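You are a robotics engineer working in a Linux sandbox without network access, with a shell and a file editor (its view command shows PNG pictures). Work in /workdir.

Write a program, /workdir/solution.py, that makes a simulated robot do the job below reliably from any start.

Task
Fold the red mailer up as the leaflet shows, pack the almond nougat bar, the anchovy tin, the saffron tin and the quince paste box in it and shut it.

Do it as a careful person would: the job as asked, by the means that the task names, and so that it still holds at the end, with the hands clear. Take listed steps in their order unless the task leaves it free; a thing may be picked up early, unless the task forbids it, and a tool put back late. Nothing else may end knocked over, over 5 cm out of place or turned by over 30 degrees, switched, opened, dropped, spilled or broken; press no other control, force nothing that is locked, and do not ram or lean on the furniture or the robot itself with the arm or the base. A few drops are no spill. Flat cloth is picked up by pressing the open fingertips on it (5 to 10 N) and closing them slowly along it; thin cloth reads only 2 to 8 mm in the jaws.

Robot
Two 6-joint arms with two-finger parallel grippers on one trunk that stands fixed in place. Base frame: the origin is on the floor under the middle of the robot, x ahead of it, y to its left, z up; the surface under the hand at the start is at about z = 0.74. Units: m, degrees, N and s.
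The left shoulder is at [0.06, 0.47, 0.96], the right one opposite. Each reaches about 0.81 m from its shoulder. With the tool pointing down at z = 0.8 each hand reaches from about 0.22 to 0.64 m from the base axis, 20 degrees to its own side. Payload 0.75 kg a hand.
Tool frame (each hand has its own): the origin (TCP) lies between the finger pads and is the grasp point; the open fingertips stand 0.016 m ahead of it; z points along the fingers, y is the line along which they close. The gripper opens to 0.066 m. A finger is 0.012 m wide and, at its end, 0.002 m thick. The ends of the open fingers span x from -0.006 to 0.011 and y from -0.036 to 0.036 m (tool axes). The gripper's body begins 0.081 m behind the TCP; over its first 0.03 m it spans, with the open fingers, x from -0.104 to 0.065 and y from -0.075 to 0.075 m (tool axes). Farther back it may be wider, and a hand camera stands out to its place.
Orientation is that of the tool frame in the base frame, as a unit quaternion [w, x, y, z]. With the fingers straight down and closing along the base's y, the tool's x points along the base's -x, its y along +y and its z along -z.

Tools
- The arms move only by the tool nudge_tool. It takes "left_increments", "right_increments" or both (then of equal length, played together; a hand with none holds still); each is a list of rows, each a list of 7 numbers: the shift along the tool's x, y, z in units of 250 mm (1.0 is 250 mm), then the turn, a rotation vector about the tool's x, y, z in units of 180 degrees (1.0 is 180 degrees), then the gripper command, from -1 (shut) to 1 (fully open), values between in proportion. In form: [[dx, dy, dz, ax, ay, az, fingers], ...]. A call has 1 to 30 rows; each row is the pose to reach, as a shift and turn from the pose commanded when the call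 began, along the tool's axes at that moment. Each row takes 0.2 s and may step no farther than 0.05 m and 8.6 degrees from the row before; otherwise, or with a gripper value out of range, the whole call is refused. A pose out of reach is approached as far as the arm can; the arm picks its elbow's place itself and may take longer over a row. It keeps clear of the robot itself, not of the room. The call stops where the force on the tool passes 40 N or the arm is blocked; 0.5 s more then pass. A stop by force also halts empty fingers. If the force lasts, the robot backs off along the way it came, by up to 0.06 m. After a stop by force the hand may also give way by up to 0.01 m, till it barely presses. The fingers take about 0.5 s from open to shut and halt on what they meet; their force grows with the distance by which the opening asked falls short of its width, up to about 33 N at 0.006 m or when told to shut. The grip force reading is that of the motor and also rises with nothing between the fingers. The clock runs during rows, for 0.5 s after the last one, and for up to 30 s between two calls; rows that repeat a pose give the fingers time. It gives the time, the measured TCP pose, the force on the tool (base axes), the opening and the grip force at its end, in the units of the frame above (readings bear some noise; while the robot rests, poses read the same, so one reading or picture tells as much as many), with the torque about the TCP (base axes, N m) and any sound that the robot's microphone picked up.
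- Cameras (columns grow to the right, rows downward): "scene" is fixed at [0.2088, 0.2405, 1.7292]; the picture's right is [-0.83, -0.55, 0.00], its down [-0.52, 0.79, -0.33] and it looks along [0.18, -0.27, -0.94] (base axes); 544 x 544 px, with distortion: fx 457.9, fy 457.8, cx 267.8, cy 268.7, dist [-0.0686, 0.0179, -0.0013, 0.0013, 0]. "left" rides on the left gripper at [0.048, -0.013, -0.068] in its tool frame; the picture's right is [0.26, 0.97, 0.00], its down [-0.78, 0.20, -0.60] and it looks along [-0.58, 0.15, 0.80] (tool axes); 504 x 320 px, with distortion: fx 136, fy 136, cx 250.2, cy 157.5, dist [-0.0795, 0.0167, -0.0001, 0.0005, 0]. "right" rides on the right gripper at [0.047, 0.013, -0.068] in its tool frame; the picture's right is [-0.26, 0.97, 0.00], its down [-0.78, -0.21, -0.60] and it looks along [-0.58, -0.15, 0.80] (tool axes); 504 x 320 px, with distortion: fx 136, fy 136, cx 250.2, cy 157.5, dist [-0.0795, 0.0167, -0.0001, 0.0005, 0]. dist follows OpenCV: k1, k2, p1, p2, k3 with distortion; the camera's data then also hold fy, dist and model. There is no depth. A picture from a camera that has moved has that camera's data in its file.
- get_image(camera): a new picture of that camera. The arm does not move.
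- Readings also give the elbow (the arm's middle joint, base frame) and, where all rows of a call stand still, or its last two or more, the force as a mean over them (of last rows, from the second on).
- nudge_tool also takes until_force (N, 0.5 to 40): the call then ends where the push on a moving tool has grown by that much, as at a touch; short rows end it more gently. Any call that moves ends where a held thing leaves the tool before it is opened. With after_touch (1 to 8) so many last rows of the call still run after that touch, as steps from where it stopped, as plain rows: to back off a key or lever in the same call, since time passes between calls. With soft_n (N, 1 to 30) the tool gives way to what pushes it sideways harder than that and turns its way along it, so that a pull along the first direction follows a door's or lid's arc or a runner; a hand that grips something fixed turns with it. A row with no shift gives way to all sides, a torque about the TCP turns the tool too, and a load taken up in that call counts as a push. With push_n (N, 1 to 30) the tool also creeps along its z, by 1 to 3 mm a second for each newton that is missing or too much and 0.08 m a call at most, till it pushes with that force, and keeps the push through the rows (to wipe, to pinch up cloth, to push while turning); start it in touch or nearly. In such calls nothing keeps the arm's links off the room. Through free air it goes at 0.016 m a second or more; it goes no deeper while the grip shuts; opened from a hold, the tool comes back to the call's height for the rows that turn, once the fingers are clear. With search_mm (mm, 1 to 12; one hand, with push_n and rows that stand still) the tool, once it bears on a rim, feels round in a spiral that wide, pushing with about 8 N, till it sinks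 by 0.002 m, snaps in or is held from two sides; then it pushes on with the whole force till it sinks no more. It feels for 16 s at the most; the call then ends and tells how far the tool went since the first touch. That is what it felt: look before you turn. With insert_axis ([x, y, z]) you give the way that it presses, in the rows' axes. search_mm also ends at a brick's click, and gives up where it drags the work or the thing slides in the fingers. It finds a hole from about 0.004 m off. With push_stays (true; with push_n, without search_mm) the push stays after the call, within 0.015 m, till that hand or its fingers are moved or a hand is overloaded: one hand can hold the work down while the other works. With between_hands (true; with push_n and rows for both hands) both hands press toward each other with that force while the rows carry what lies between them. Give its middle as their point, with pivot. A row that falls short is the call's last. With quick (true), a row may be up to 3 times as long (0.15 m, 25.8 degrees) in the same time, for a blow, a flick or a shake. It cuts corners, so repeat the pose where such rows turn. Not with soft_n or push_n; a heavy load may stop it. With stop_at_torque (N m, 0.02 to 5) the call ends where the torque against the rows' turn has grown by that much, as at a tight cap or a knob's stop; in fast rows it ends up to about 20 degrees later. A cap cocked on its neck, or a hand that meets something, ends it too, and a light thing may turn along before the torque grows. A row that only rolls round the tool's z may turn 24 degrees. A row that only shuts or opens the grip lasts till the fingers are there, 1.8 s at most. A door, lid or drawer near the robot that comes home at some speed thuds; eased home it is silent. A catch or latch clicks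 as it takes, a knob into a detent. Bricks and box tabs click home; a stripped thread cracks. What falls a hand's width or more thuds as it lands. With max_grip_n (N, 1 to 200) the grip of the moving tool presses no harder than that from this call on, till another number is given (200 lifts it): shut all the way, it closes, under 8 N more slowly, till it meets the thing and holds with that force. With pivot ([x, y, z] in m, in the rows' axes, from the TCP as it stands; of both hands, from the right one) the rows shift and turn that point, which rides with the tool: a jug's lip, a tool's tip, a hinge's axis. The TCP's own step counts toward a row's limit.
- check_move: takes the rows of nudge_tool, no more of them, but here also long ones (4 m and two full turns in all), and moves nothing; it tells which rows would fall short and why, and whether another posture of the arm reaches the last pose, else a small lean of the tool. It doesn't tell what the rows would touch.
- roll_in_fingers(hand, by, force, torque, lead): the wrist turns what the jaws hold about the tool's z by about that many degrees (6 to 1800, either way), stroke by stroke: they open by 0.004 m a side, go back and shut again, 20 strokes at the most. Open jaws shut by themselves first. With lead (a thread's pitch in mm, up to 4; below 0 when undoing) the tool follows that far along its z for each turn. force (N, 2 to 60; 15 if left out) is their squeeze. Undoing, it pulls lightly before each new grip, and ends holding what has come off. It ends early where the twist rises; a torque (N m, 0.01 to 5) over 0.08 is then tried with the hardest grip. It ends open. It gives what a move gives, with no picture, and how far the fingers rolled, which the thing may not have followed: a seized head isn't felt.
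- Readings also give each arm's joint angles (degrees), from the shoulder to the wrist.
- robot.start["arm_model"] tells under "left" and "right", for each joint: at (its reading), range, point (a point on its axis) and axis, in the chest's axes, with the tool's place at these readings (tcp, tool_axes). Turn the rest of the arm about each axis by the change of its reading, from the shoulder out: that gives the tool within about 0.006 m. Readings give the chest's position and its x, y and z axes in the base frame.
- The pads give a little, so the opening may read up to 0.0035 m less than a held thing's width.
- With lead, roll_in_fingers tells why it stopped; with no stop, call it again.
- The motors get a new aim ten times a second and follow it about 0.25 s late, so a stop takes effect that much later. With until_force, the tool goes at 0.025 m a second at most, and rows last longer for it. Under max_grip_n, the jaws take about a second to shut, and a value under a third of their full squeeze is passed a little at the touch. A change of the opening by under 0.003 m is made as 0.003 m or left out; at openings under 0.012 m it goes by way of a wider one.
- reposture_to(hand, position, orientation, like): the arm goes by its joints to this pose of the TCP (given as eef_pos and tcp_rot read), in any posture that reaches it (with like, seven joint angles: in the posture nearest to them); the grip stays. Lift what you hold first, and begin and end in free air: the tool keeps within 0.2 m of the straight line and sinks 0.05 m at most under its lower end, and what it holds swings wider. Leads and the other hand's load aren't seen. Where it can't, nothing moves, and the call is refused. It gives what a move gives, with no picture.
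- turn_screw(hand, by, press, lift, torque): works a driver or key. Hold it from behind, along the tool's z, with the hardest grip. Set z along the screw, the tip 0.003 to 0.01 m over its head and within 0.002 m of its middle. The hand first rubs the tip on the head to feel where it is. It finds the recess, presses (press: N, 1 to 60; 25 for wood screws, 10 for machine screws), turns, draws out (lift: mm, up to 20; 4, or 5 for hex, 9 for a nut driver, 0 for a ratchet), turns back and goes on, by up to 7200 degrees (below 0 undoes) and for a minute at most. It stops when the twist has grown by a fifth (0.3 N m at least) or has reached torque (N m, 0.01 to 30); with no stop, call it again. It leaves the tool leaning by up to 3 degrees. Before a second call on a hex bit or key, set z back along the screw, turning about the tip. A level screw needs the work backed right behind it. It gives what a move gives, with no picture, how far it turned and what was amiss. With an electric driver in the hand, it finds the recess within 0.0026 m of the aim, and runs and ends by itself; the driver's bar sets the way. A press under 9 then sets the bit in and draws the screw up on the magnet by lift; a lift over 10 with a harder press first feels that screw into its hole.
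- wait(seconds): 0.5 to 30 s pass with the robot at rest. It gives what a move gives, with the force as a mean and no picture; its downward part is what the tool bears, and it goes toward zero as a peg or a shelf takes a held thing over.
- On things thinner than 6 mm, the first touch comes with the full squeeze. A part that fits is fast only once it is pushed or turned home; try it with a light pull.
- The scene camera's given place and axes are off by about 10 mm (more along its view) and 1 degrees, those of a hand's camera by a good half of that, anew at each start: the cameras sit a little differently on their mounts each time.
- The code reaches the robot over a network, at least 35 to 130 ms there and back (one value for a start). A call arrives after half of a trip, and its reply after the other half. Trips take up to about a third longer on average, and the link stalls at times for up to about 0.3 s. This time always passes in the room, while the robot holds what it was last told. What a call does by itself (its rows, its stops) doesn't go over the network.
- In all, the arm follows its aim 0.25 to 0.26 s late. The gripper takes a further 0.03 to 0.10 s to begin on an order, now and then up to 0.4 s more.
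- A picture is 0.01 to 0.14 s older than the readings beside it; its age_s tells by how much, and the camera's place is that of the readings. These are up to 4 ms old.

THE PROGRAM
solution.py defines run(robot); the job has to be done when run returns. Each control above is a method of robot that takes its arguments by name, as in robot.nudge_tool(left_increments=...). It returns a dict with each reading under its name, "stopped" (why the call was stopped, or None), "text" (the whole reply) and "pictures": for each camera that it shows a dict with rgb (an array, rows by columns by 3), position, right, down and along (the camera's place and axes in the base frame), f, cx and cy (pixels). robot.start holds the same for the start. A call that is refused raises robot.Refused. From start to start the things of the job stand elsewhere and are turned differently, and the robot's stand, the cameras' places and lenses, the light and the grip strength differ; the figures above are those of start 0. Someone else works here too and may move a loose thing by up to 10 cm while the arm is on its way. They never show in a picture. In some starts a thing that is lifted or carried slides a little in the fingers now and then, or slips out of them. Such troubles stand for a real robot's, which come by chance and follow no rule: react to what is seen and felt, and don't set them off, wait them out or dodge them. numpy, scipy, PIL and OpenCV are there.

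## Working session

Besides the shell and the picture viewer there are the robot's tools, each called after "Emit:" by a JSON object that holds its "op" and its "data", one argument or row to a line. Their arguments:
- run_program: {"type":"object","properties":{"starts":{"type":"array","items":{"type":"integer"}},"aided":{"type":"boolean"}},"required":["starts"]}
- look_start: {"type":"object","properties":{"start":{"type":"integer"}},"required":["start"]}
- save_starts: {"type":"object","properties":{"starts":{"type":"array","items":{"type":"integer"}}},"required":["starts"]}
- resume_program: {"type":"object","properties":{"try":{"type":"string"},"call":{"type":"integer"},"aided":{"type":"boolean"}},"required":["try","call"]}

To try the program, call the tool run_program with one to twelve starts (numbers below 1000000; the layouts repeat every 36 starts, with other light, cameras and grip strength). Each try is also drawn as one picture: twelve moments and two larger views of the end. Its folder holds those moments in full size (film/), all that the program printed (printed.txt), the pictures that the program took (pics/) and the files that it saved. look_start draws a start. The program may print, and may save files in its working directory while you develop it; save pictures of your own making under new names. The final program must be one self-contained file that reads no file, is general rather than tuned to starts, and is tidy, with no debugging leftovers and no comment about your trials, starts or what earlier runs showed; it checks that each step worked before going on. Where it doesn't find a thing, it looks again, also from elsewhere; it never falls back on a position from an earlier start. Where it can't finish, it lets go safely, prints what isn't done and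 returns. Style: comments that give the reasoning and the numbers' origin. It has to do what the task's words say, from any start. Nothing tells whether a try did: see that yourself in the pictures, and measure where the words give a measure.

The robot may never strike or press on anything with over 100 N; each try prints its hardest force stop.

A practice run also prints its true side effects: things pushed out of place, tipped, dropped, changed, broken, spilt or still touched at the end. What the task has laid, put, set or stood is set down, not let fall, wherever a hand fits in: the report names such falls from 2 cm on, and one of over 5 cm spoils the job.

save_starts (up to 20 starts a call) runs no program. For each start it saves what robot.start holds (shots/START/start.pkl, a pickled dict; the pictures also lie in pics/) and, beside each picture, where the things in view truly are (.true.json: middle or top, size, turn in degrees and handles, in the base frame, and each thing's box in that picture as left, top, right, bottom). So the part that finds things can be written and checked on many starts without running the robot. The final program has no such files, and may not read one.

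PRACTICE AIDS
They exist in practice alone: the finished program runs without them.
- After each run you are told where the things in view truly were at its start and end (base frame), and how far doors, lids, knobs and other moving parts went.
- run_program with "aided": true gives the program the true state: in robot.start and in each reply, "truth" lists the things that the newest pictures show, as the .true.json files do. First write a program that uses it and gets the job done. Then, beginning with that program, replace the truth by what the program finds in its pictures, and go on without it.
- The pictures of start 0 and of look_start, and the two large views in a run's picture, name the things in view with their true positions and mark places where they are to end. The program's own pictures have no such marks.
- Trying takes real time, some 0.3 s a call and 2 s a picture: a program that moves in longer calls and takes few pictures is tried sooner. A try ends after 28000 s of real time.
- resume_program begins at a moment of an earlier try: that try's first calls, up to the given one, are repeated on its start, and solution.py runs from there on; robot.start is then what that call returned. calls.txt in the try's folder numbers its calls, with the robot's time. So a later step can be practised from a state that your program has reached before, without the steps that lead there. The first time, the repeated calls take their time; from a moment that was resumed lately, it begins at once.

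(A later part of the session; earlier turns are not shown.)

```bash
    def peel(self, edge, inward, radius, force=5):
        """Lift a flat flap by 60 degrees: push a fingertip against its cut edge, and carry that up by friction."""
        arm, R, point = self.left, tool_frame(inward * sind(18) - Z * cosd(18), -inward), pad(1)
        at = lambda ahead, z: self.at(edge + inward * ahead + Z * z, R, point, 1)
        height = lambda: self.felt(arm, point)[2]
        self.travel({arm: at(-50, 140)})
        self.go({arm: [at(-15, 50)]})
        self.look([arm])
        # The edge is only 2.6 mm high, so the table is felt for first, and then met again lightly:
        # a fingertip that presses on it sticks.
        self.go({arm: [at(-5, 14)]}, hold=0)
        self.go({arm: [at(-4, 6), at(-4, -0.8)]}, step=0.005)
        table = height()
        self.go({arm: [at(-4, 10)]}, hold=0)
        self.go({arm: [at(-4, table + 2.5)]}, step=0.004)
        low = 2 * table + 2.9 - height()
        self.go({arm: [at(-4, low)]}, step=0.002)
        # Pushing with the waist joint alone leaves the height as it is.
        way = unit(np.cross(Z, at(0, 0)[0] - arm.shoulder))
        way *= np.sign(way @ self.mailer.axes @ inward)
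        pushing = lambda ahead, z, push: (*arm.pressing(*at(ahead, z)[:2], push, point), 1)
        for _ in range(3):
            self.go({arm: [pushing(-4, low, way * (force + 1))]}, step=0.003)
            if (self.felt(arm, point) - edge) @ inward > -1.2:
                break
            low += 0.4
        self.go({arm: [pushing(radius * (1 - cosd(a)), table + radius * sind(a), force * (way * cosd(a) - Z * sind(a) / 2))
                       for a in range(4, 61, 4)]}, step=0.003, hold=0)
        return R

    def lift_ear(self, wall):
        """Bend a flat wall's left ear up, so that the fingers can get under it."""
        arm, ear, x = self.left, f"left {wall} ear", WALLS[wall] * 80
        R = self.peel(vec(x, 149.7, 0), -Y, 55)
        self.go({arm: [self.at(vec(x, 158, 60), R, pad(1)), self.at(vec(x, 165, 75), R, pad(1))]}, step=0.015)
        self.mailer.folds[ear] = 25
        self.look([arm], {ear: 15}, otherwise=[{ear: 2}])

    def fold_wall(self, wall, place):
        """Clamp a wall's raised left ear and turn the wall over, while the table bears the floor.

        Once the wall stands, the mailer is carried along to `place`."""
        arm, ear, k = self.left, f"left {wall} ear", WALLS[wall]
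        start, grip = self.mailer.place.copy(), tool_frame(-Y * cosd(20) - X * k * sind(20), -Z * k)
        first = self.mailer.folds[wall] if self.mailer.folds[wall] > 10 else 0

        def holding(angle, fingers=-1.0, carried=1.0):
            # The ear's own crease is bent so that the gripper's body stays off the table.
            bend = np.interp(angle, (0, 30, 60, 90, 120, 135, 152), (52, 48, 30, 5, -3, -18, -30))
            mailer = self.mailer.copy(**{wall: angle, ear: bend})
            mailer.place = start + (place - start) * carried
            p, R = mailer.on_panel(ear, (k * 92, 112, -1.3 * (fingers > -1)), grip)
            return p - R @ pad(k, OPEN * (1 + fingers) / 2) + Z * 0.003 * sind(angle) ** 2, R, fingers

        p, R, _ = holding(first, 0.3, 0)
        out = self.mailer.axes @ Y
        under = 0.005 * (out * 0.0 + R[:, 1] * k if first else -Z)
        self.go({arm: [(arm.pose(arm.aim)[0] + out * 0.05 + Z * (0.1 if arm.pose(arm.aim)[0][2] < TABLE + 0.12 else 0), None, None)]}, hold=0)
        self.travel({arm: (p + out * 0.09 + Z * 0.13, holding(max(first, 15), 0.3, 0)[1], 0.3)}, flipped=True)
        self.go({arm: [(p + out * 0.055 + under, R, None)]}, hold=0)
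        self.go({arm: [(p + out * 0.02 + under, R, None), (p, R, None)]}, step=0.012, hold=0)
        self.go({arm: [holding(first, fingers, 0) for fingers in (0, -0.3, -0.6, -0.9, -1)]}, hold=2)
        self.check_clamp(ear)
        self.let_up()
        angles = np.linspace(first, 120, 13)[1:]
        self.go({arm: [holding(a, carried=np.clip((i - 3) / 5, 0, 1)) for i, a in enumerate(angles)]}, hold=0)
        self.mailer.place = place.copy()
        self.go({arm: [holding(135), holding(152)]})
        self.reply = self.robot.wait(seconds=25)    # a crease that is held goes on setting
        self.go({arm: [holding(a) for a in (135, 120, 100, 90)]}, hold=0)
        p, R, _ = holding(85)
        self.go({arm: [(p, R, -0.8), (p, R, -0.4), (p - R[:, 2] * 0.05 + Z * 0.02, R, None)]}, step=0.015, hold=0)
        self.mailer.folds.update({wall: 83, ear: 3})
        self.survey({wall: 8, ear: 10, f"right {wall} ear": 8}, 0.015, [{wall: angle, ear: 20} for angle in (60, 35, 5)])

    def crease(self, panel):
        """Fold an ear or a wing from the side: sweep it round with one fingertip, then pinch it to its wall.

        The fingertip starts low and far from the crease, or it would push the wall over instead."""
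        arm, (wall, (_, y), (_, s), _) = self.left, PANELS[panel]
        k = WALLS.get(wall, 1)
        # Where on the blank the fingertips are (mm) and how far the hand dips, at the sweep's start
        # and end: as low as the table and the other panels leave room for.
        heights, dips, radius = {"back": ((87, 98), (27, 20), 42), "front": ((81, 87), (32, 28), 42),
                                 "lid": ((152, 160), (15, 15), 34)}[wall]
        # A wall is left a little beyond upright; the lid stays as it is.
        rest, give = (87, 1) if wall in WALLS else (self.mailer.folds[wall], 0)
        finger = -s * k     # with the gripper's wide side up, this one is nearer to the box's middle

        def at(out, inside, opening, force=np.zeros(3), lean=0.0):
            height, dip = (np.interp(-out, (-20, 10), ends) for ends in (heights, dips))
            grip = tool_frame(-Y * s * cosd(dip) - X * k * sind(dip), -Z * s * k)
            p, R = self.mailer.copy(**{wall: rest + give * lean}).on_panel(wall, (k * height, y + s * out, inside), grip)
            point = pad(finger, opening * MM)
            return *arm.pressing(p - R @ point, R, R @ grip.T @ force, point), jaws(opening * MM)

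        def around(angle, gap, force=0.0, lean=0.0):
            r = np.interp(angle, (80, 140), (radius, 24))
            out, inside = r * cosd(angle) + 2 * sind(angle), r * sind(angle) - 2 * cosd(angle)
            return at(out, inside, max(inside, radius * (angle < 91)) + gap, force * vec(0, -s * sind(angle), max(0, cosd(angle))), lean)

        # The finger's back is a wedge of 25 degrees, so it has to start that much behind the panel.
        behind = min(self.mailer.folds[panel] - 35, 30)
        outside = at(75, radius * sind(behind) - 3, 20)
        p, R, _ = outside
        self.travel({arm: (p + Z * 0.06 - R[:, 2] * 0.03, R, jaws(0.02))}, flipped=True)
        self.go({arm: [outside, at(radius + 4, radius * sind(behind) - 3, 20)]}, step=0.02, hold=0)
        self.go({arm: [around(a, 12, 2.5 * np.clip(a / 60, 0, 1)) for a in np.linspace(behind + 10, 90, 9)]}, hold=0)
        # From here on the other finger backs the wall.
        self.go({arm: [around(a, 4, 3) for a in (100, 110, 120, 130, 140)] + [around(150, -4, lean=6)]}, hold=2)
        self.reply = self.robot.wait(seconds=2)
        # It stays there while the jaws open, so that the wall is left as upright as its crease allows.
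        self.go({arm: [around(a, 0, lean=8) for a in (140, 125, 110, 95)]}, step=0.015)
        self.go({arm: [at(0, radius, radius + 10), at(25, radius, radius + 10), at(75, radius, radius + 10)]}, step=0.015)
        self.mailer.folds[panel] = 90
        self.survey({panel: 12, wall: 5 if give else 8}, otherwise=[{panel: angle} for angle in (62, 35, 5)])

    def on_flap(self, side, x, outer, curl, depth, R, point, fingers):
        """Way point with the tool's `point` on the back of the inner wall, `depth` mm in from its edge.

        `curl` is the sum of the two creases along the rim."""
        rim = np.interp(curl, (0, 130, 160, 175, 180), (0, 97, 92, 68, 68))
        mailer = self.mailer.copy(**{side + " outer": outer, side + " rim": rim, side + " inner": curl - rim})
        p = mailer.on_panel(side + " inner", (x, SIDES[side] * (218.7 - depth), -1.3), R)[0]
        return p - self.mailer.axes @ R @ point, self.mailer.axes @ R, fingers

    @staticmethod
    def flap(side, *values):
        """Values for the three creases of a side flap."""
        return {f"{side} {name}": value for name, value in zip(("outer", "rim", "inner"), values)}

    def lift_flap(self, side):
        """Bend the end of a flat side flap up, so that a finger can get under it."""
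        arm, s = self.left, SIDES[side]
        R = self.peel(vec(-31, s * 222.8, 0), -Y * s, 64)
        self.go({arm: [self.at(vec(-31, s * 203, 66), R, pad(1)), self.at(vec(-31, s * 235, 75), R, pad(1))]}, step=0.015)
        self.mailer.folds.update(self.flap(side, 2, 18, 5))
        self.look([arm], self.flap(side, 6, 12, 6), otherwise=[self.flap(side, 0, 1, 0)])

    def raise_flap(self, side):
        """Slide one finger's pad under the flap like a ramp, and stand the outer wall up."""
        arm, s = self.left, SIDES[side]
        R = tool_frame(-Y * s * sind(50) - Z * cosd(50), Y * s)
        low = lambda y, z: self.at(vec(-20, s * y, z), R, pad(1), 1)
        # The fingertip works its way out toward the edge: the other way, friction would jam the flap.
        on = lambda outer: self.on_flap(side, -20, outer, 36 + outer / 10, 42 - outer / 7, R, pad(1), 1)
        self.travel({arm: low(250, 75)})
        self.go({arm: [low(240, 30), low(232, 7)]}, step=0.02, hold=0)
        self.go({arm: [low(185, 7), *map(on, range(0, 91, 10))]}, step=0.012, hold=8)
        self.go({arm: [on(75), on(60), on(45), low(195, 70), low(215, 120)]}, step=0.02, hold=0)
        self.mailer.folds.update(self.flap(side, 47, 20, 5))
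        self.survey(self.flap(side, 10, 8, 6), otherwise=[self.flap(side, 2, 25, 12), self.flap(side, 25, 30, 10)])

    def roll_flap(self, side):
        """Push the standing flap over the ears with one fingertip, then pinch its tabs home."""
        arm, s, folds = self.left, SIDES[side], self.mailer.folds
        R = tool_frame(-Z, -Y)

        def at(outer, curl, opening=66, depth=5):
            turned = about(Z, np.interp(outer, (60, 88), (12 * (s > 0), 0))) @ R
            return self.on_flap(side, -16, outer, curl, depth, turned, pad(s, opening * MM), jaws(opening * MM))

        outer, curl = folds[side + " outer"], folds[side + " rim"] + folds[side + " inner"]
        p, turned, _ = at(outer, curl, depth=15)
        out = self.mailer.axes @ Y * s
        self.travel({arm: (p + out * 0.035 + Z * 0.06, turned, 1)})
        self.go({arm: [(p + out * 0.025, turned, 1)]}, hold=0)
        self.heard = ""
        self.go({arm: [at(outer + 8, curl + 15, depth=15), at(62, 75, depth=12), at(75, 88, depth=8), at(86, 102),
                       at(90, 115), at(90, 130, 64)]}, step=0.012, hold=0)
        self.go({arm: [at(90, 140, 52), at(90, 150, 40), at(90, 158, 31), at(90, 168, 20), at(90, 180, 0)]}, step=0.008, hold=5)
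        # The tabs now ride on the floor. Squeezed, the wall can't sink, so the grip is eased
        # while the fingers stroke it down.
        p, turned = self.where(arm)
        for _ in range(4):
            self.go({arm: [(p, turned, jaws(0.0088))]}, hold=9)
            self.go({arm: [(p - Z * 0.005, turned, None)]}, step=0.002, hold=3)
            if "click" in self.heard:
                break
            self.go({arm: [(p - Z * 0.005, turned, jaws(0.0125))]}, hold=3)
            self.go({arm: [(p, turned, None)]}, step=0.003)
        self.go({arm: [(p, turned, -0.5), (p, turned, -0.2), (p + Z * 0.07, turned, None), (p + Z * 0.12 + out * 0.05, turned, None)]},
                step=0.02)
        # A flap whose tabs aren't home springs back to about half of each bend.
        home, sprung = self.flap(side, 90, 80, 99.5), self.flap(side, 50, 45, 60)
        folds.update(home if "click" in self.heard else sprung)
        self.survey(self.flap(side, 8, 10, 10), otherwise=[home, sprung, self.flap(side, 50, 30, 20)])
        folds = self.mailer.folds
        if folds[side + " outer"] > 78 and folds[side + " rim"] + folds[side + " inner"] > 150:
            home.update({name: 90 for wall in WALLS for name in (wall, f"{side} {wall} ear")})
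            folds.update(home)
            self.fixed.update(home)
            self.locked.add(side)

    def open_lid(self):
        """Clamp the tuck flap from its side and bend it in, while the lid is laid back out of the hands' way."""
        arm = self.left
        angles = lambda: vec(self.mailer.folds["lid"], self.mailer.folds["tuck"])

        def at(lid, tuck, fingers=-1.0, radius=22, y=20):
            p, R = self.mailer.copy(lid=lid, tuck=tuck).on_panel("tuck", (231.6 + radius, y, 0), tool_frame(-X, -Z))
            return p - R @ TIP, R, fingers

        self.travel({arm: at(*angles(), 0.3, 40, 220)})
        self.go({arm: [at(*angles(), 0.3, 40, 130)]})
        self.look([arm], {"lid": 6, "tuck": 6})
        start = angles()
        self.go({arm: [at(*start, 0.3, 30, 90)] + [at(*start, fingers) for fingers in (0.3, -0.1, -0.4, -0.7, -1)]}, step=0.02, hold=2)
        self.check_clamp("tuck flap")
        self.go({arm: [at(*start + (vec(-90, 138) - start) * part) for part in np.linspace(0.1, 1, 10)]}, step=0.015)
        self.reply = self.robot.wait(seconds=8)
        self.go({arm: [at(-75, 120), at(-60, 100), at(-47, 82), at(-47, 82, -0.6), at(-47, 82, -0.2), at(-47, 82, -0.2, 70),
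                       at(-47, 82, -0.2, 80, 150)]}, step=0.02, hold=0)
        self.mailer.folds.update(lid=-50, tuck=82)
        self.survey({"lid": 12, "tuck": 15}, otherwise=[{"lid": -25, "tuck": 45}, {"lid": 0, "tuck": 5}])

    def shut_lid(self):
        """Bring the lid over with the front fingertip on the tuck flap, and steer that in behind the front wall.

        Halfway the other fingertip meets the lid, so that the two pushes all but cancel; it then presses the lid home."""
        arm, lid, tuck = self.left, self.mailer.folds["lid"], self.mailer.folds["tuck"]

        def at(panel, flat, lid, tuck, tilt, opening, force=np.zeros(3), off=0):
            # Far back the hand also leans to the left, for its reach.
            R = self.mailer.axes @ about(X, np.interp(lid, (-50, 20), (-28, 0))) @ tool_frame(X * sind(tilt) - Z * cosd(tilt), X)
            p = self.mailer.copy(lid=lid, tuck=tuck).on_panel(panel, (flat, 10, -1.3 - off), R)[0]
            point = pad(-1 if panel == "tuck" else 1, opening * MM)
            return *arm.pressing(p - R @ point, R, self.mailer.axes @ force, point), jaws(opening * MM)

        def steer(lid, tuck, pushing=1, off=0):
            # The force that the two creases call for, at about 0.35 N m a radian each.
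            force = vec(np.interp(lid, (-45, 0, 40, 70), (-1.5, -0.5, 1.5, 2.5)), 0, np.interp(lid, (-45, 0), (-2, -4.5)))
            return at("tuck", 261.6, lid, tuck, np.interp(lid, (10, 42, 75), (0, -8, 25)), 44, force * pushing, off)

        def onward(*steps):
            return [steer(*step) for step in steps if step[0] > lid + 10]

        on_lid = lambda lid, tilt, opening, force, off=0: at("lid", 184, lid, 0, tilt, opening, -Z * force, off)
        if lid < 5:
            self.hold_down()
        p, R, fingers = steer(lid, tuck, 0, 12)
        self.travel({arm: (p + Z * 0.02 + Y * 0.16, R, fingers)})
        self.go({arm: [(p + Z * 0.012 + Y * 0.05, R, None), (p, R, None)]}, step=0.025)
        self.go({arm: [steer(lid + 2, tuck + 6), steer(lid + 10, max(95, tuck + 8)), *onward((-15, 100), (0, 102), (12, 102))]}, step=0.008)
        self.let_up()   # the right wing is about to pass the holding fingers
        # The tuck flap's edge clears the front wall from 102 degrees on.
        self.go({arm: onward((28, 102), (42, 106), (50, 109), (58, 111)) + [steer(lid, 112) for lid in (63, 68, 73)]}, step=0.008)
        self.go({arm: [on_lid(74, 22, 54, 5), on_lid(76, 14, 66, 5), on_lid(83, 6, 66, 6), on_lid(90, -3, 66, 7)]}, step=0.004)
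        self.go({arm: [on_lid(90, -3, 66, 14)]}, step=0.004, hold=3)
        self.go({arm: [on_lid(90, -3, 66, 0, 3), on_lid(90, -3, 66, 0, 25)]}, step=0.006, hold=0)
        self.go({arm: [on_lid(90, -3, 66, 0, 120)]}, step=0.02, hold=0)
        self.mailer.folds.update(lid=90, tuck=90)
        self.survey({"lid": 6, "tuck": 6}, 0.012, [{"lid": angle, "tuck": 85} for angle in (70, 45, 20, -5, -30)])
E
cat > p/80_pack.py <<'E'


# ---------------------------------------------------------------- packing
# The fingers thicken so fast that they only fit in over the middle of the box, so the items are
# stacked there: three layers of 17 mm under a lid 55 mm above the floor.

# name: its place in the stack (mm to the left of the middle, layer)
STACK = {"anchovy tin": (0, 0), "quince paste box": (33, 1), "saffron tin": (-31, 1), "almond nougat bar": (0, 2)}
GRIP = 12   # N: enough for the heaviest item, and easy on the cartons


def hand_points(opening):
    """Points over the right hand's fingers, the rail that they run on and its cameras (tool axes)."""
    def block(*ranges):
        return np.stack(np.meshgrid(*[np.linspace(a, b, 2 + int((b - a) / 7)) for a, b in ranges]), -1).reshape(-1, 3) * MM

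    parts = [block((-27, 27), (-78, 78), (-100, -73)), block((25, 67), (0, 27), (-95, -64)), block((-106, -55), (-27, 27), (-135, -79))]
    for z in range(16, -70, -6):
        grown = min(1, (16 - z) / 55)
        finger = block((-2.5 - 23.5 * grown, 7.5 + 22.5 * grown), (0, 2 + 26 * grown), (z, z)) + Y * opening / 2
        parts += [finger, finger * vec(1, -1, 1)]
    return np.vstack(parts)


class Packer(Folder):
    """Finds the items and stacks them in the mailer, with the right hand."""

    def __init__(self, robot):
        super().__init__(robot)
        self.things = {}        # the tray, and the items that are known to lie somewhere
        self.packed = set()
        self.taken_from = None  # the pose at which the carried item was gripped

    def look_over_table(self, wanted):
        """Find the tray and the unpacked items; from further places until the wanted one is among them."""
        arm = self.right
        self.let_up()
        for heading in (35, 55, 15):
            views = []
            for radius in (0.27, 0.41, 0.53):
                p = vec(*(arm.shoulder + about(Z, heading) @ X * radius)[:2], TABLE + 0.25)
                self.travel({arm: (p, self.reachable(arm, p, 0), 1)})
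                views.append(self.view(arm))
            self.park(arm)
            found = []
            for name in SIZES:
                if name in self.packed:
                    continue
                thing = search_plane(name, views, vec(0.42, -0.17, TABLE), 0.3, found)
                if thing.score > (0.5 if name == "tray" else 0.62):
                    self.things[name] = self.grounded(thing)
                    found += [thing] * (name != "tray")
            if wanted in self.things:
                return
        raise Failed(f"the {wanted} wasn't found")

    def grounded(self, thing):
        """The thing with its foot at the height of what it lies on."""
        tray = self.things.get("tray")
        if thing.foot[2] <= TRAY_FLOOR and thing.name != "tray":
            thing.foot[2] = TRAY_FLOOR if tray and tray.distance(thing.foot) < 0 else TABLE
        return thing

    def spot(self, name):
        """The item as it is to lie in the mailer."""
        y, layer = STACK[name]
        return Thing(name, self.mailer.point(-1, y, CARD / MM + 17 * layer), self.mailer.place[2] + 90)

    @staticmethod
    def over(thing, grasp, height=0.0, fingers=None):
        """Way point for a tool pose that is given in a thing's axes (y along its length), raised by `height`."""
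        axes = about(Z, thing.yaw - 90)
        return thing.foot + axes @ grasp[0] + Z * height, axes @ grasp[1], fingers

    def fits(self, p, R, opening):
        return not self.mailer.touches(p + hand_points(opening) @ R.T)

    def plan_grasp(self, thing):
        """A grip across the item's width that serves both where it lies and at its spot in the box, or None.

        Of the item's two headings, `thing` is left with the one that the grip is meant for."""
        arm, spot, opening = self.right, self.spot(thing.name), thing.size[1] + 0.006
        serves = lambda place, grasp, heights: all(arm.within_reach(*self.over(place, grasp, height)[:2]) for height in heights)
        turn = (thing.yaw - spot.yaw + 90) % 180 - 90
        for tilt, lean in sorted(((tilt, lean) for tilt in range(0, 45, 4) for lean in (0, -4, 4, -8, 8)),
                                 key=lambda pair: pair[0] + 4 * abs(pair[1])):
            # The gripper's narrow side is the lower one, and the lowest corner of a fingertip is 4 mm up.
            R = about(Y, lean) @ tool_frame(Y * sind(tilt) - Z * cosd(tilt), -X)
            grasp = Z * MM * (4 + 5 * sind(tilt) + 23 * abs(sind(lean))) - R @ TIP, R
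            if not serves(spot, grasp, (0, 0.08 - 0.017 * STACK[thing.name][1])):
                continue
            for way in (turn, turn - 180 * np.sign(turn))[:1 + (abs(turn) > 60)]:
                thing.yaw = spot.yaw + way
                if serves(thing, grasp, (0, 0.08)) and self.fits(*self.over(thing, grasp)[:2], opening):
                    return grasp
        return None

    def approach(self, name, grasp, opening):
        """Come down over an item, and find it afresh on the way: it may have been moved."""
        arm, thing = self.right, self.things.pop(name)
        self.travel({arm: self.over(thing, grasp, 0.08, jaws(opening))})
        for height, half, least in ((0.08, 0.04, 0.65), (0.03, 0.012, 0.42)):
            if height < 0.08:
                self.go({arm: [self.over(thing, grasp, 0.045), self.over(thing, grasp, height)]})
            view = self.view(arm)
            seen = search_plane(name, [view], thing.foot, half)
            turn = (seen.yaw - thing.yaw + 90) % 180 - 90
            if seen.score < least:
                raise Failed(f"the {name} isn't where it was")
            seen.yaw = thing.yaw + turn
            # Close up the fingers hide much of its outline, so there it is only checked.
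            if height == 0.08:
                thing = self.grounded(refine(seen, view))
            if abs(turn) > 15 or height < 0.08 and np.linalg.norm(seen.foot - thing.foot) > 0.007:
                self.things[name] = seen
                raise Failed(f"the {name} has moved")
        return thing

    def pull_nearer(self, name):
        """Slide an item that can't be gripped where it lies, with both fingertips pressed on its top."""
        arm, thing, tray = self.right, self.things[name], self.things["tray"]
        toward = unit(((tray.foot if tray.distance(thing.foot) < 0 else arm.shoulder) - thing.foot) * vec(1, 1, 0))
        opening, out = min(OPEN, thing.size[0] - 0.016), thing.foot - arm.shoulder
        # The fingertips stand in line with its length, and the hand tilts about that line.
        thing.yaw += 180 * (about(Z, thing.yaw)[:, 1] @ out > 0)
        for tilt in range(0, 56, 5):
            R = tool_frame(X * sind(tilt) - Z * cosd(tilt), Y)
            grasp = Z * thing.size[2] - R @ (TIP + X * 0.004 * (tilt > 0)), R
            if all(arm.within_reach(*self.over(thing, grasp, height)[:2]) for height in (-0.012, 0.08)):
                break
        thing = self.approach(name, grasp, opening)
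        moved = lambda length: Thing(name, thing.foot + toward * length, thing.yaw)
        length = next((length for length in np.arange(0.02, 0.1, 0.01) if self.plan_grasp(moved(length))), 0.08) + 0.025
        self.press(arm, *self.over(thing, grasp)[:2], -Z * 5)
        self.go({arm: [(*arm.pressing(*self.over(moved(length * part), grasp)[:2], toward * 2 - Z * 5), None)
                       for part in np.linspace(0, 1, 6)]}, step=0.008)
        self.things[name] = moved(length)
        self.go({arm: [self.over(moved(length), grasp, 0.01), self.over(moved(length), grasp, 0.08)]}, step=0.015, hold=0)

    def check_grip(self, thing):
        """The pads give by up to 3.5 mm."""
        if not -0.005 < self.reply["right_grip_width"] - thing.size[1] < 0.004:
            raise Failed(f"the {thing.name} isn't in the fingers")

    def pack(self, name):
        arm = self.right
        self.let_up()
        if name not in self.things:
            self.look_over_table(name)
        grasp = self.plan_grasp(self.things[name])
        if grasp is None:
            return self.pull_nearer(name)
        width = self.things[name].size[1]
        thing = self.approach(name, grasp, width + 0.015)
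        self.go({arm: [self.over(thing, grasp)]}, step=0.007)
        self.go({arm: [(None, None, -1)]}, hold=3, max_grip_n=GRIP)
        self.check_grip(thing)
        self.carrying, self.taken_from = True, self.over(thing, grasp)
        self.carry(thing, grasp)
        self.check_grip(thing)
        spot, high = self.spot(name), 0.075 - 0.017 * STACK[name][1]
        self.go({arm: [self.over(spot, grasp, 0.012)]}, step=0.015, hold=0)
        self.go({arm: [self.over(spot, grasp, -0.0015)]}, step=0.004)
        self.carrying = False
        self.go({arm: [(None, None, jaws(width + 0.006))]}, hold=3, max_grip_n=200)
        self.go({arm: [self.over(spot, grasp, 0.02), self.over(spot, grasp, high + 0.005)]}, step=0.012)
        seen = search_plane(name, [self.view(arm)], spot.foot, 0.04)
        self.go({arm: [self.over(self.beside(spot), grasp, high + 0.005)]}, hold=0)
        if seen.score < 0.55:
            raise Failed(f"the {name} isn't seen in the mailer")
        self.packed.add(name)

    def beside(self, spot):
        """The item at the same height as its spot, just outside the right wall."""
        return Thing(spot.name, self.mailer.point(-8, -125 - spot.size[0] / MM / 2, 0) + Z * (spot.foot[2] - TABLE), spot.yaw)

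    def carry(self, thing, grasp):
        """Take the item to above its spot: as low as is free, so that it wouldn't fall far, and over the wall along the stack's line."""
        arm, name = self.right, thing.name
        level = lambda place, height: self.over(place, grasp, TABLE + height - place.foot[2])
        gate = self.beside(self.spot(name))
        between = [Thing(name, thing.foot + (gate.foot - thing.foot) * part, thing.yaw + (gate.yaw - thing.yaw) * part)
                   for part in np.linspace(0, 1, 9)]
        low = next((height for height in (0.036, 0.06, 0.08) if height > thing.foot[2] - TABLE + 0.02
                    and all(self.fits(*level(place, height)[:2], thing.size[1] + 0.02) for place in between)
                    and not any(self.mailer.touches(place.outline()[0].reshape(-1, 3) * vec(1, 1, 0) + Z * (TABLE + height), 0.015)
                                for place in between)), 0.09)
        self.go({arm: [level(thing, low)]}, step=0.015, hold=0)
        self.go({arm: [level(gate, low), level(gate, max(low, 0.076))]}, step=0.025)
        self.check_grip(thing)
        self.look([arm, None], moved=0.003)
        self.go({arm: [level(self.beside(self.spot(name)), 0.076), level(self.spot(name), 0.076)]}, step=0.02)
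        self.look([arm], moved=0.002)
        self.go({arm: [level(self.spot(name), 0.07)]}, step=0.01, hold=0)

    def put_back(self):
        """Set an item that is still in the fingers down where it came from."""
        arm, (p, R, _) = self.right, self.taken_from
        self.carrying = self.reply["right_grip_width"] > 0.02
        if self.carrying:
            at = self.where(arm)[0]
            high = max(at[2], p[2] + 0.085)
            self.go({arm: [(vec(*at[:2], high), None, None), (vec(*p[:2], high), R, None), (p + Z * 0.012, R, None)]}, step=0.02, hold=0)
            self.go({arm: [(p, R, None)]}, step=0.004)
        self.carrying = False
E
cat > p/90_job.py <<'E'


# ---------------------------------------------------------------- the job

class Job(Packer):
    """Chooses the places and the order of the moves."""

    def clear_of_tray(self, least, room):
        """The y, `least` or more, that leaves this much room to the tray."""
        return max(least, self.things["tray"].outline()[0][..., 1].max() + 0.012 + room)

    def working_place(self, side):
        """Where the mailer lies with that side toward the left hand, and within its reach for all moves."""
        if side == "left":
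            return vec(0.412, self.clear_of_tray(0.17, 0.235), -4)
        return vec(0.415, self.clear_of_tray(0.10, 0.14), -182)

    def packing_place(self):
        """As near to the right arm as the tray allows; the open lid has to stay clear of the hand over the tray."""
        tray = self.things["tray"]
        for y in np.arange(0.055, 0.3, 0.005):
            mailer = Mailer(0.355, y, -5)
            gap = lambda xs: min(tray.distance(mailer.point(x, -100, 0)) for x in xs)
            if gap(range(-60, 61, 20)) > 0.02 and gap(range(60, 151, 30)) > 0.065:
                break
        return mailer.place

    def bring_to(self, place, slack=(0.016, 0.03, 6)):
        """Drag the mailer to a place, unless it is near enough."""
        for _ in range(2):
            now = self.mailer.place
            if (np.abs(place - now) < slack).all():
                return
            # It is turned round where its flat flap clears the tray and the left wrist can follow.
            pivot = vec(0.415, self.clear_of_tray(0.17, 0.235) if len(self.locked) < 2 else self.clear_of_tray(0.15, 0.14))
            turn = place[2] - now[2]
            via = [vec(*pivot, now[2] + np.sign(turn) * 10), vec(*pivot, place[2])] if abs(turn) > 60 else []
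            self.drag(*via, place)

    def raise_wall(self, wall):
        y, ear = self.working_place("left")[1], f"left {wall} ear"
        # The front ear is only within the wrist's range with the mailer far out and turned to the right.
        places = {"back": vec(0.42, y, -17), "front": vec(0.41, y, -5)}
        x, now, yaw = self.mailer.place
        if wall == "front" and self.mailer.folds[wall] < 60:
            self.bring_to(places["back"], (0.016, 0.04, 5.5))
        elif not (0.27 < x < 0.43 and now < 0.34 and abs(yaw) < 20):
            self.bring_to(vec(x.clip(0.31, 0.38), min(now, 0.3), 0), (0.01, 0.01, 5))
        self.hold_down()
        if self.mailer.folds[wall] < 10 and self.mailer.folds[ear] < 13:
            self.lift_ear(wall)
        if self.mailer.folds[wall] >= 10 or self.mailer.folds[ear] >= 13:
            self.fold_wall(wall, places[wall])

    def fold_in(self, panel):
        side = panel.split()[0]
        self.bring_to(self.packing_place(), (0.011, 0.012, 5)) if panel == "left wing" else self.bring_to(self.working_place(side))
        self.hold_down()
        self.crease(panel)

    def lock_side(self, side):
        angles = lambda: [self.mailer.folds[name] for name in self.flap(side, 0, 0, 0)]
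        self.bring_to(self.working_place(side))
        self.hold_down()
        if sum(angles()) < 12:
            self.lift_flap(side)
        if sum(angles()) >= 12 and angles()[0] < 35:
            self.raise_flap(side)
        if angles()[0] >= 35:
            self.roll_flap(side)

    def at_packing_place(self, move, *arguments, hold=False):
        self.bring_to(self.packing_place(), (0.016, 0.02, 8))
        if hold:
            self.hold_down()
        move(*arguments)

    def steps(self):
        """The steps in their order: what each is, whether it is done, and the move that does it."""
        folds, full = self.mailer.folds, len(self.packed) == len(STACK)
        for wall in WALLS:
            yield f"raising the {wall} wall", folds[wall] > 75, lambda: self.raise_wall(wall)
        for side in SIDES:
            for ear in (f"{side} {wall} ear" for wall in WALLS):
                # Once the flap stands, it covers the ears and pushes them the rest of the way.
                yield f"folding the {ear} in", folds[ear] > 78 or folds[side + " outer"] > 30, lambda: self.fold_in(ear)
            yield f"locking the {side} side", side in self.locked, lambda: self.lock_side(side)
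        for wing in ("right wing", "left wing"):
            yield f"folding the {wing} in", folds[wing] > 79 or folds["tuck"] > 30, lambda: self.fold_in(wing)
        yield ("folding the tuck flap in", full or folds["lid"] < -38 and folds["tuck"] > 65,
               lambda: self.at_packing_place(self.open_lid, hold=True))
        for name in STACK:
            yield f"packing the {name}", name in self.packed, lambda: self.at_packing_place(self.pack, name)
        yield "shutting the lid", folds["lid"] > 85, lambda: self.at_packing_place(self.shut_lid)

    def withdraw(self, arm):
        """Let go, and draw the hand back along its fingers and up."""
        p, R = self.where(arm)
        arm.aim, arm.way = arm.joints(self.reply), np.zeros(6)
        if p[2] > TABLE + 0.24:
            return
        fingers = jaws(max(self.reply[arm.name + "_grip_width"] + 0.006, 0.02))
        for back in (0.06, 0.03, 0):
            try:
                self.go({arm: [(p + Z * 0.002, R, fingers)] * 3}, max_grip_n=200)
                away = p - R[:, 2] * back + Z * 0.02
                return self.go({arm: [(away, R, None), (vec(*away[:2], max(away[2], TABLE + 0.13)), R, None)]}, step=0.015)
            except Failed:
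                continue

    def recover(self):
        """After a failed move: free both hands and take stock of the mailer."""
        if self.carrying:
            self.put_back()
        self.withdraw(self.left)
        self.holding = None
        self.withdraw(self.right)
        self.park(self.right)
        loose = [name for name in self.mailer.folds if name not in self.fixed]
        self.survey(dict.fromkeys(loose, 8), 0.015)

    def work(self):
        """Do the first undone step, over and over. Returns what is left undone."""
        self.settle_in()
        self.look_over_table("tray")
        tries, trouble = {}, False
        while step := next((step for step in self.steps() if not step[1]), None):
            what, _, move = step
            tries[what] = tries.get(what, 0) + 1
            if tries[what] > 6:
                break
            try:
                if trouble:
                    trouble = False
                    self.recover()
                else:
                    move()
            except (Failed, self.robot.Refused) as why:
                print(f"{what}: {why}")
                trouble = True
        return [what for what, done, _ in self.steps() if not done]

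    def finish(self):
        """Set down what is held and take both hands away."""
        for move in (lambda: self.carrying and self.put_back(), lambda: self.withdraw(self.left), lambda: self.withdraw(self.right),
                     lambda: self.park(self.right), lambda: self.park(self.left)):
            try:
                move()
            except (Failed, self.robot.Refused) as why:
                print(f"clearing the hands: {why}")


def run(robot):
    job = Job(robot)
    try:
        undone = job.work()
    except (Failed, robot.Refused) as why:
        undone = [f"everything, because {why}"]
    job.finish()
    print("Not done: " + "; ".join(undone) if undone else "The mailer is folded, packed and shut.")
E
python3 - <<'E'
def edit(path,*pairs):
    s=open(path).read()
    for a,b in pairs:
        assert s.count(a)==1,(path,a,s.count(a)); s=s.replace(a,b)
    open(path,'w').write(s)
edit('/workdir/p/20_arm.py',('''    def natural(self''','''    def within_reach(self, p, R):
        """Whether a pose leaves the shoulder some travel and the elbow bent: stretched out, the force reads far too high."""
        q = self.posture(p, R)
        return q is not None and q[1] < self.limits[1, 1] - 0.045 and q[2] > 0.5

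    def natural(self'''))
E
grep -n "lambda" p/90_job.py | head -3
```

```text
23:            gap = lambda xs: min(tray.distance(mailer.point(x, -100, 0)) for x in xs)
62:        angles = lambda: [self.mailer.folds[name] for name in self.flap(side, 0, 0, 0)]
82:            yield f"raising the {wall} wall", folds[wall] > 75, lambda: self.raise_wall(wall)
```

```bash
cd /workdir && ls && wc -l p/*.py src/*.py && cat mk.py
```

```text
dry.py
exp
mk.py
p
pics
pv.py
runs
shots
solution.py
src
start0
v
     8 p/00_head.py
    67 p/10_math.py
   135 p/20_arm.py
   117 p/30_move.py
   150 p/40_mailer.py
   195 p/50_view.py
   110 p/55_items.py
   152 p/60_watch.py
   393 p/70_fold.py
   205 p/80_pack.py
   160 p/90_job.py
   360 src/70_fold_043.py
    64 src/80_pack_043.py
    52 src/a2.py
    34 src/an.py
    31 src/col.py
    25 src/dev.py
    48 src/dev2.py
    54 src/dev3.py
   103 src/devlib.py
    39 src/vis0.py
  2502 total
#!/usr/bin/env python3
"""mk.py exp/x.py [RUN CALL]: dev solution = p/*.py + dev hooks + experiment;  mk.py final: p/*.py only"""
import sys,glob,pickle
src=''.join(open(f).read() for f in sorted(glob.glob('/workdir/p/*.py')))
if sys.argv[1]!='final':
    src+='\n'+open('/workdir/src/dev.py').read()+'\nRESUME=%r\n'%(sys.argv[2:],)+open('/workdir/src/dev3.py').read()+open(sys.argv[1]).read()
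open('/workdir/solution.py','w').write(src)
```

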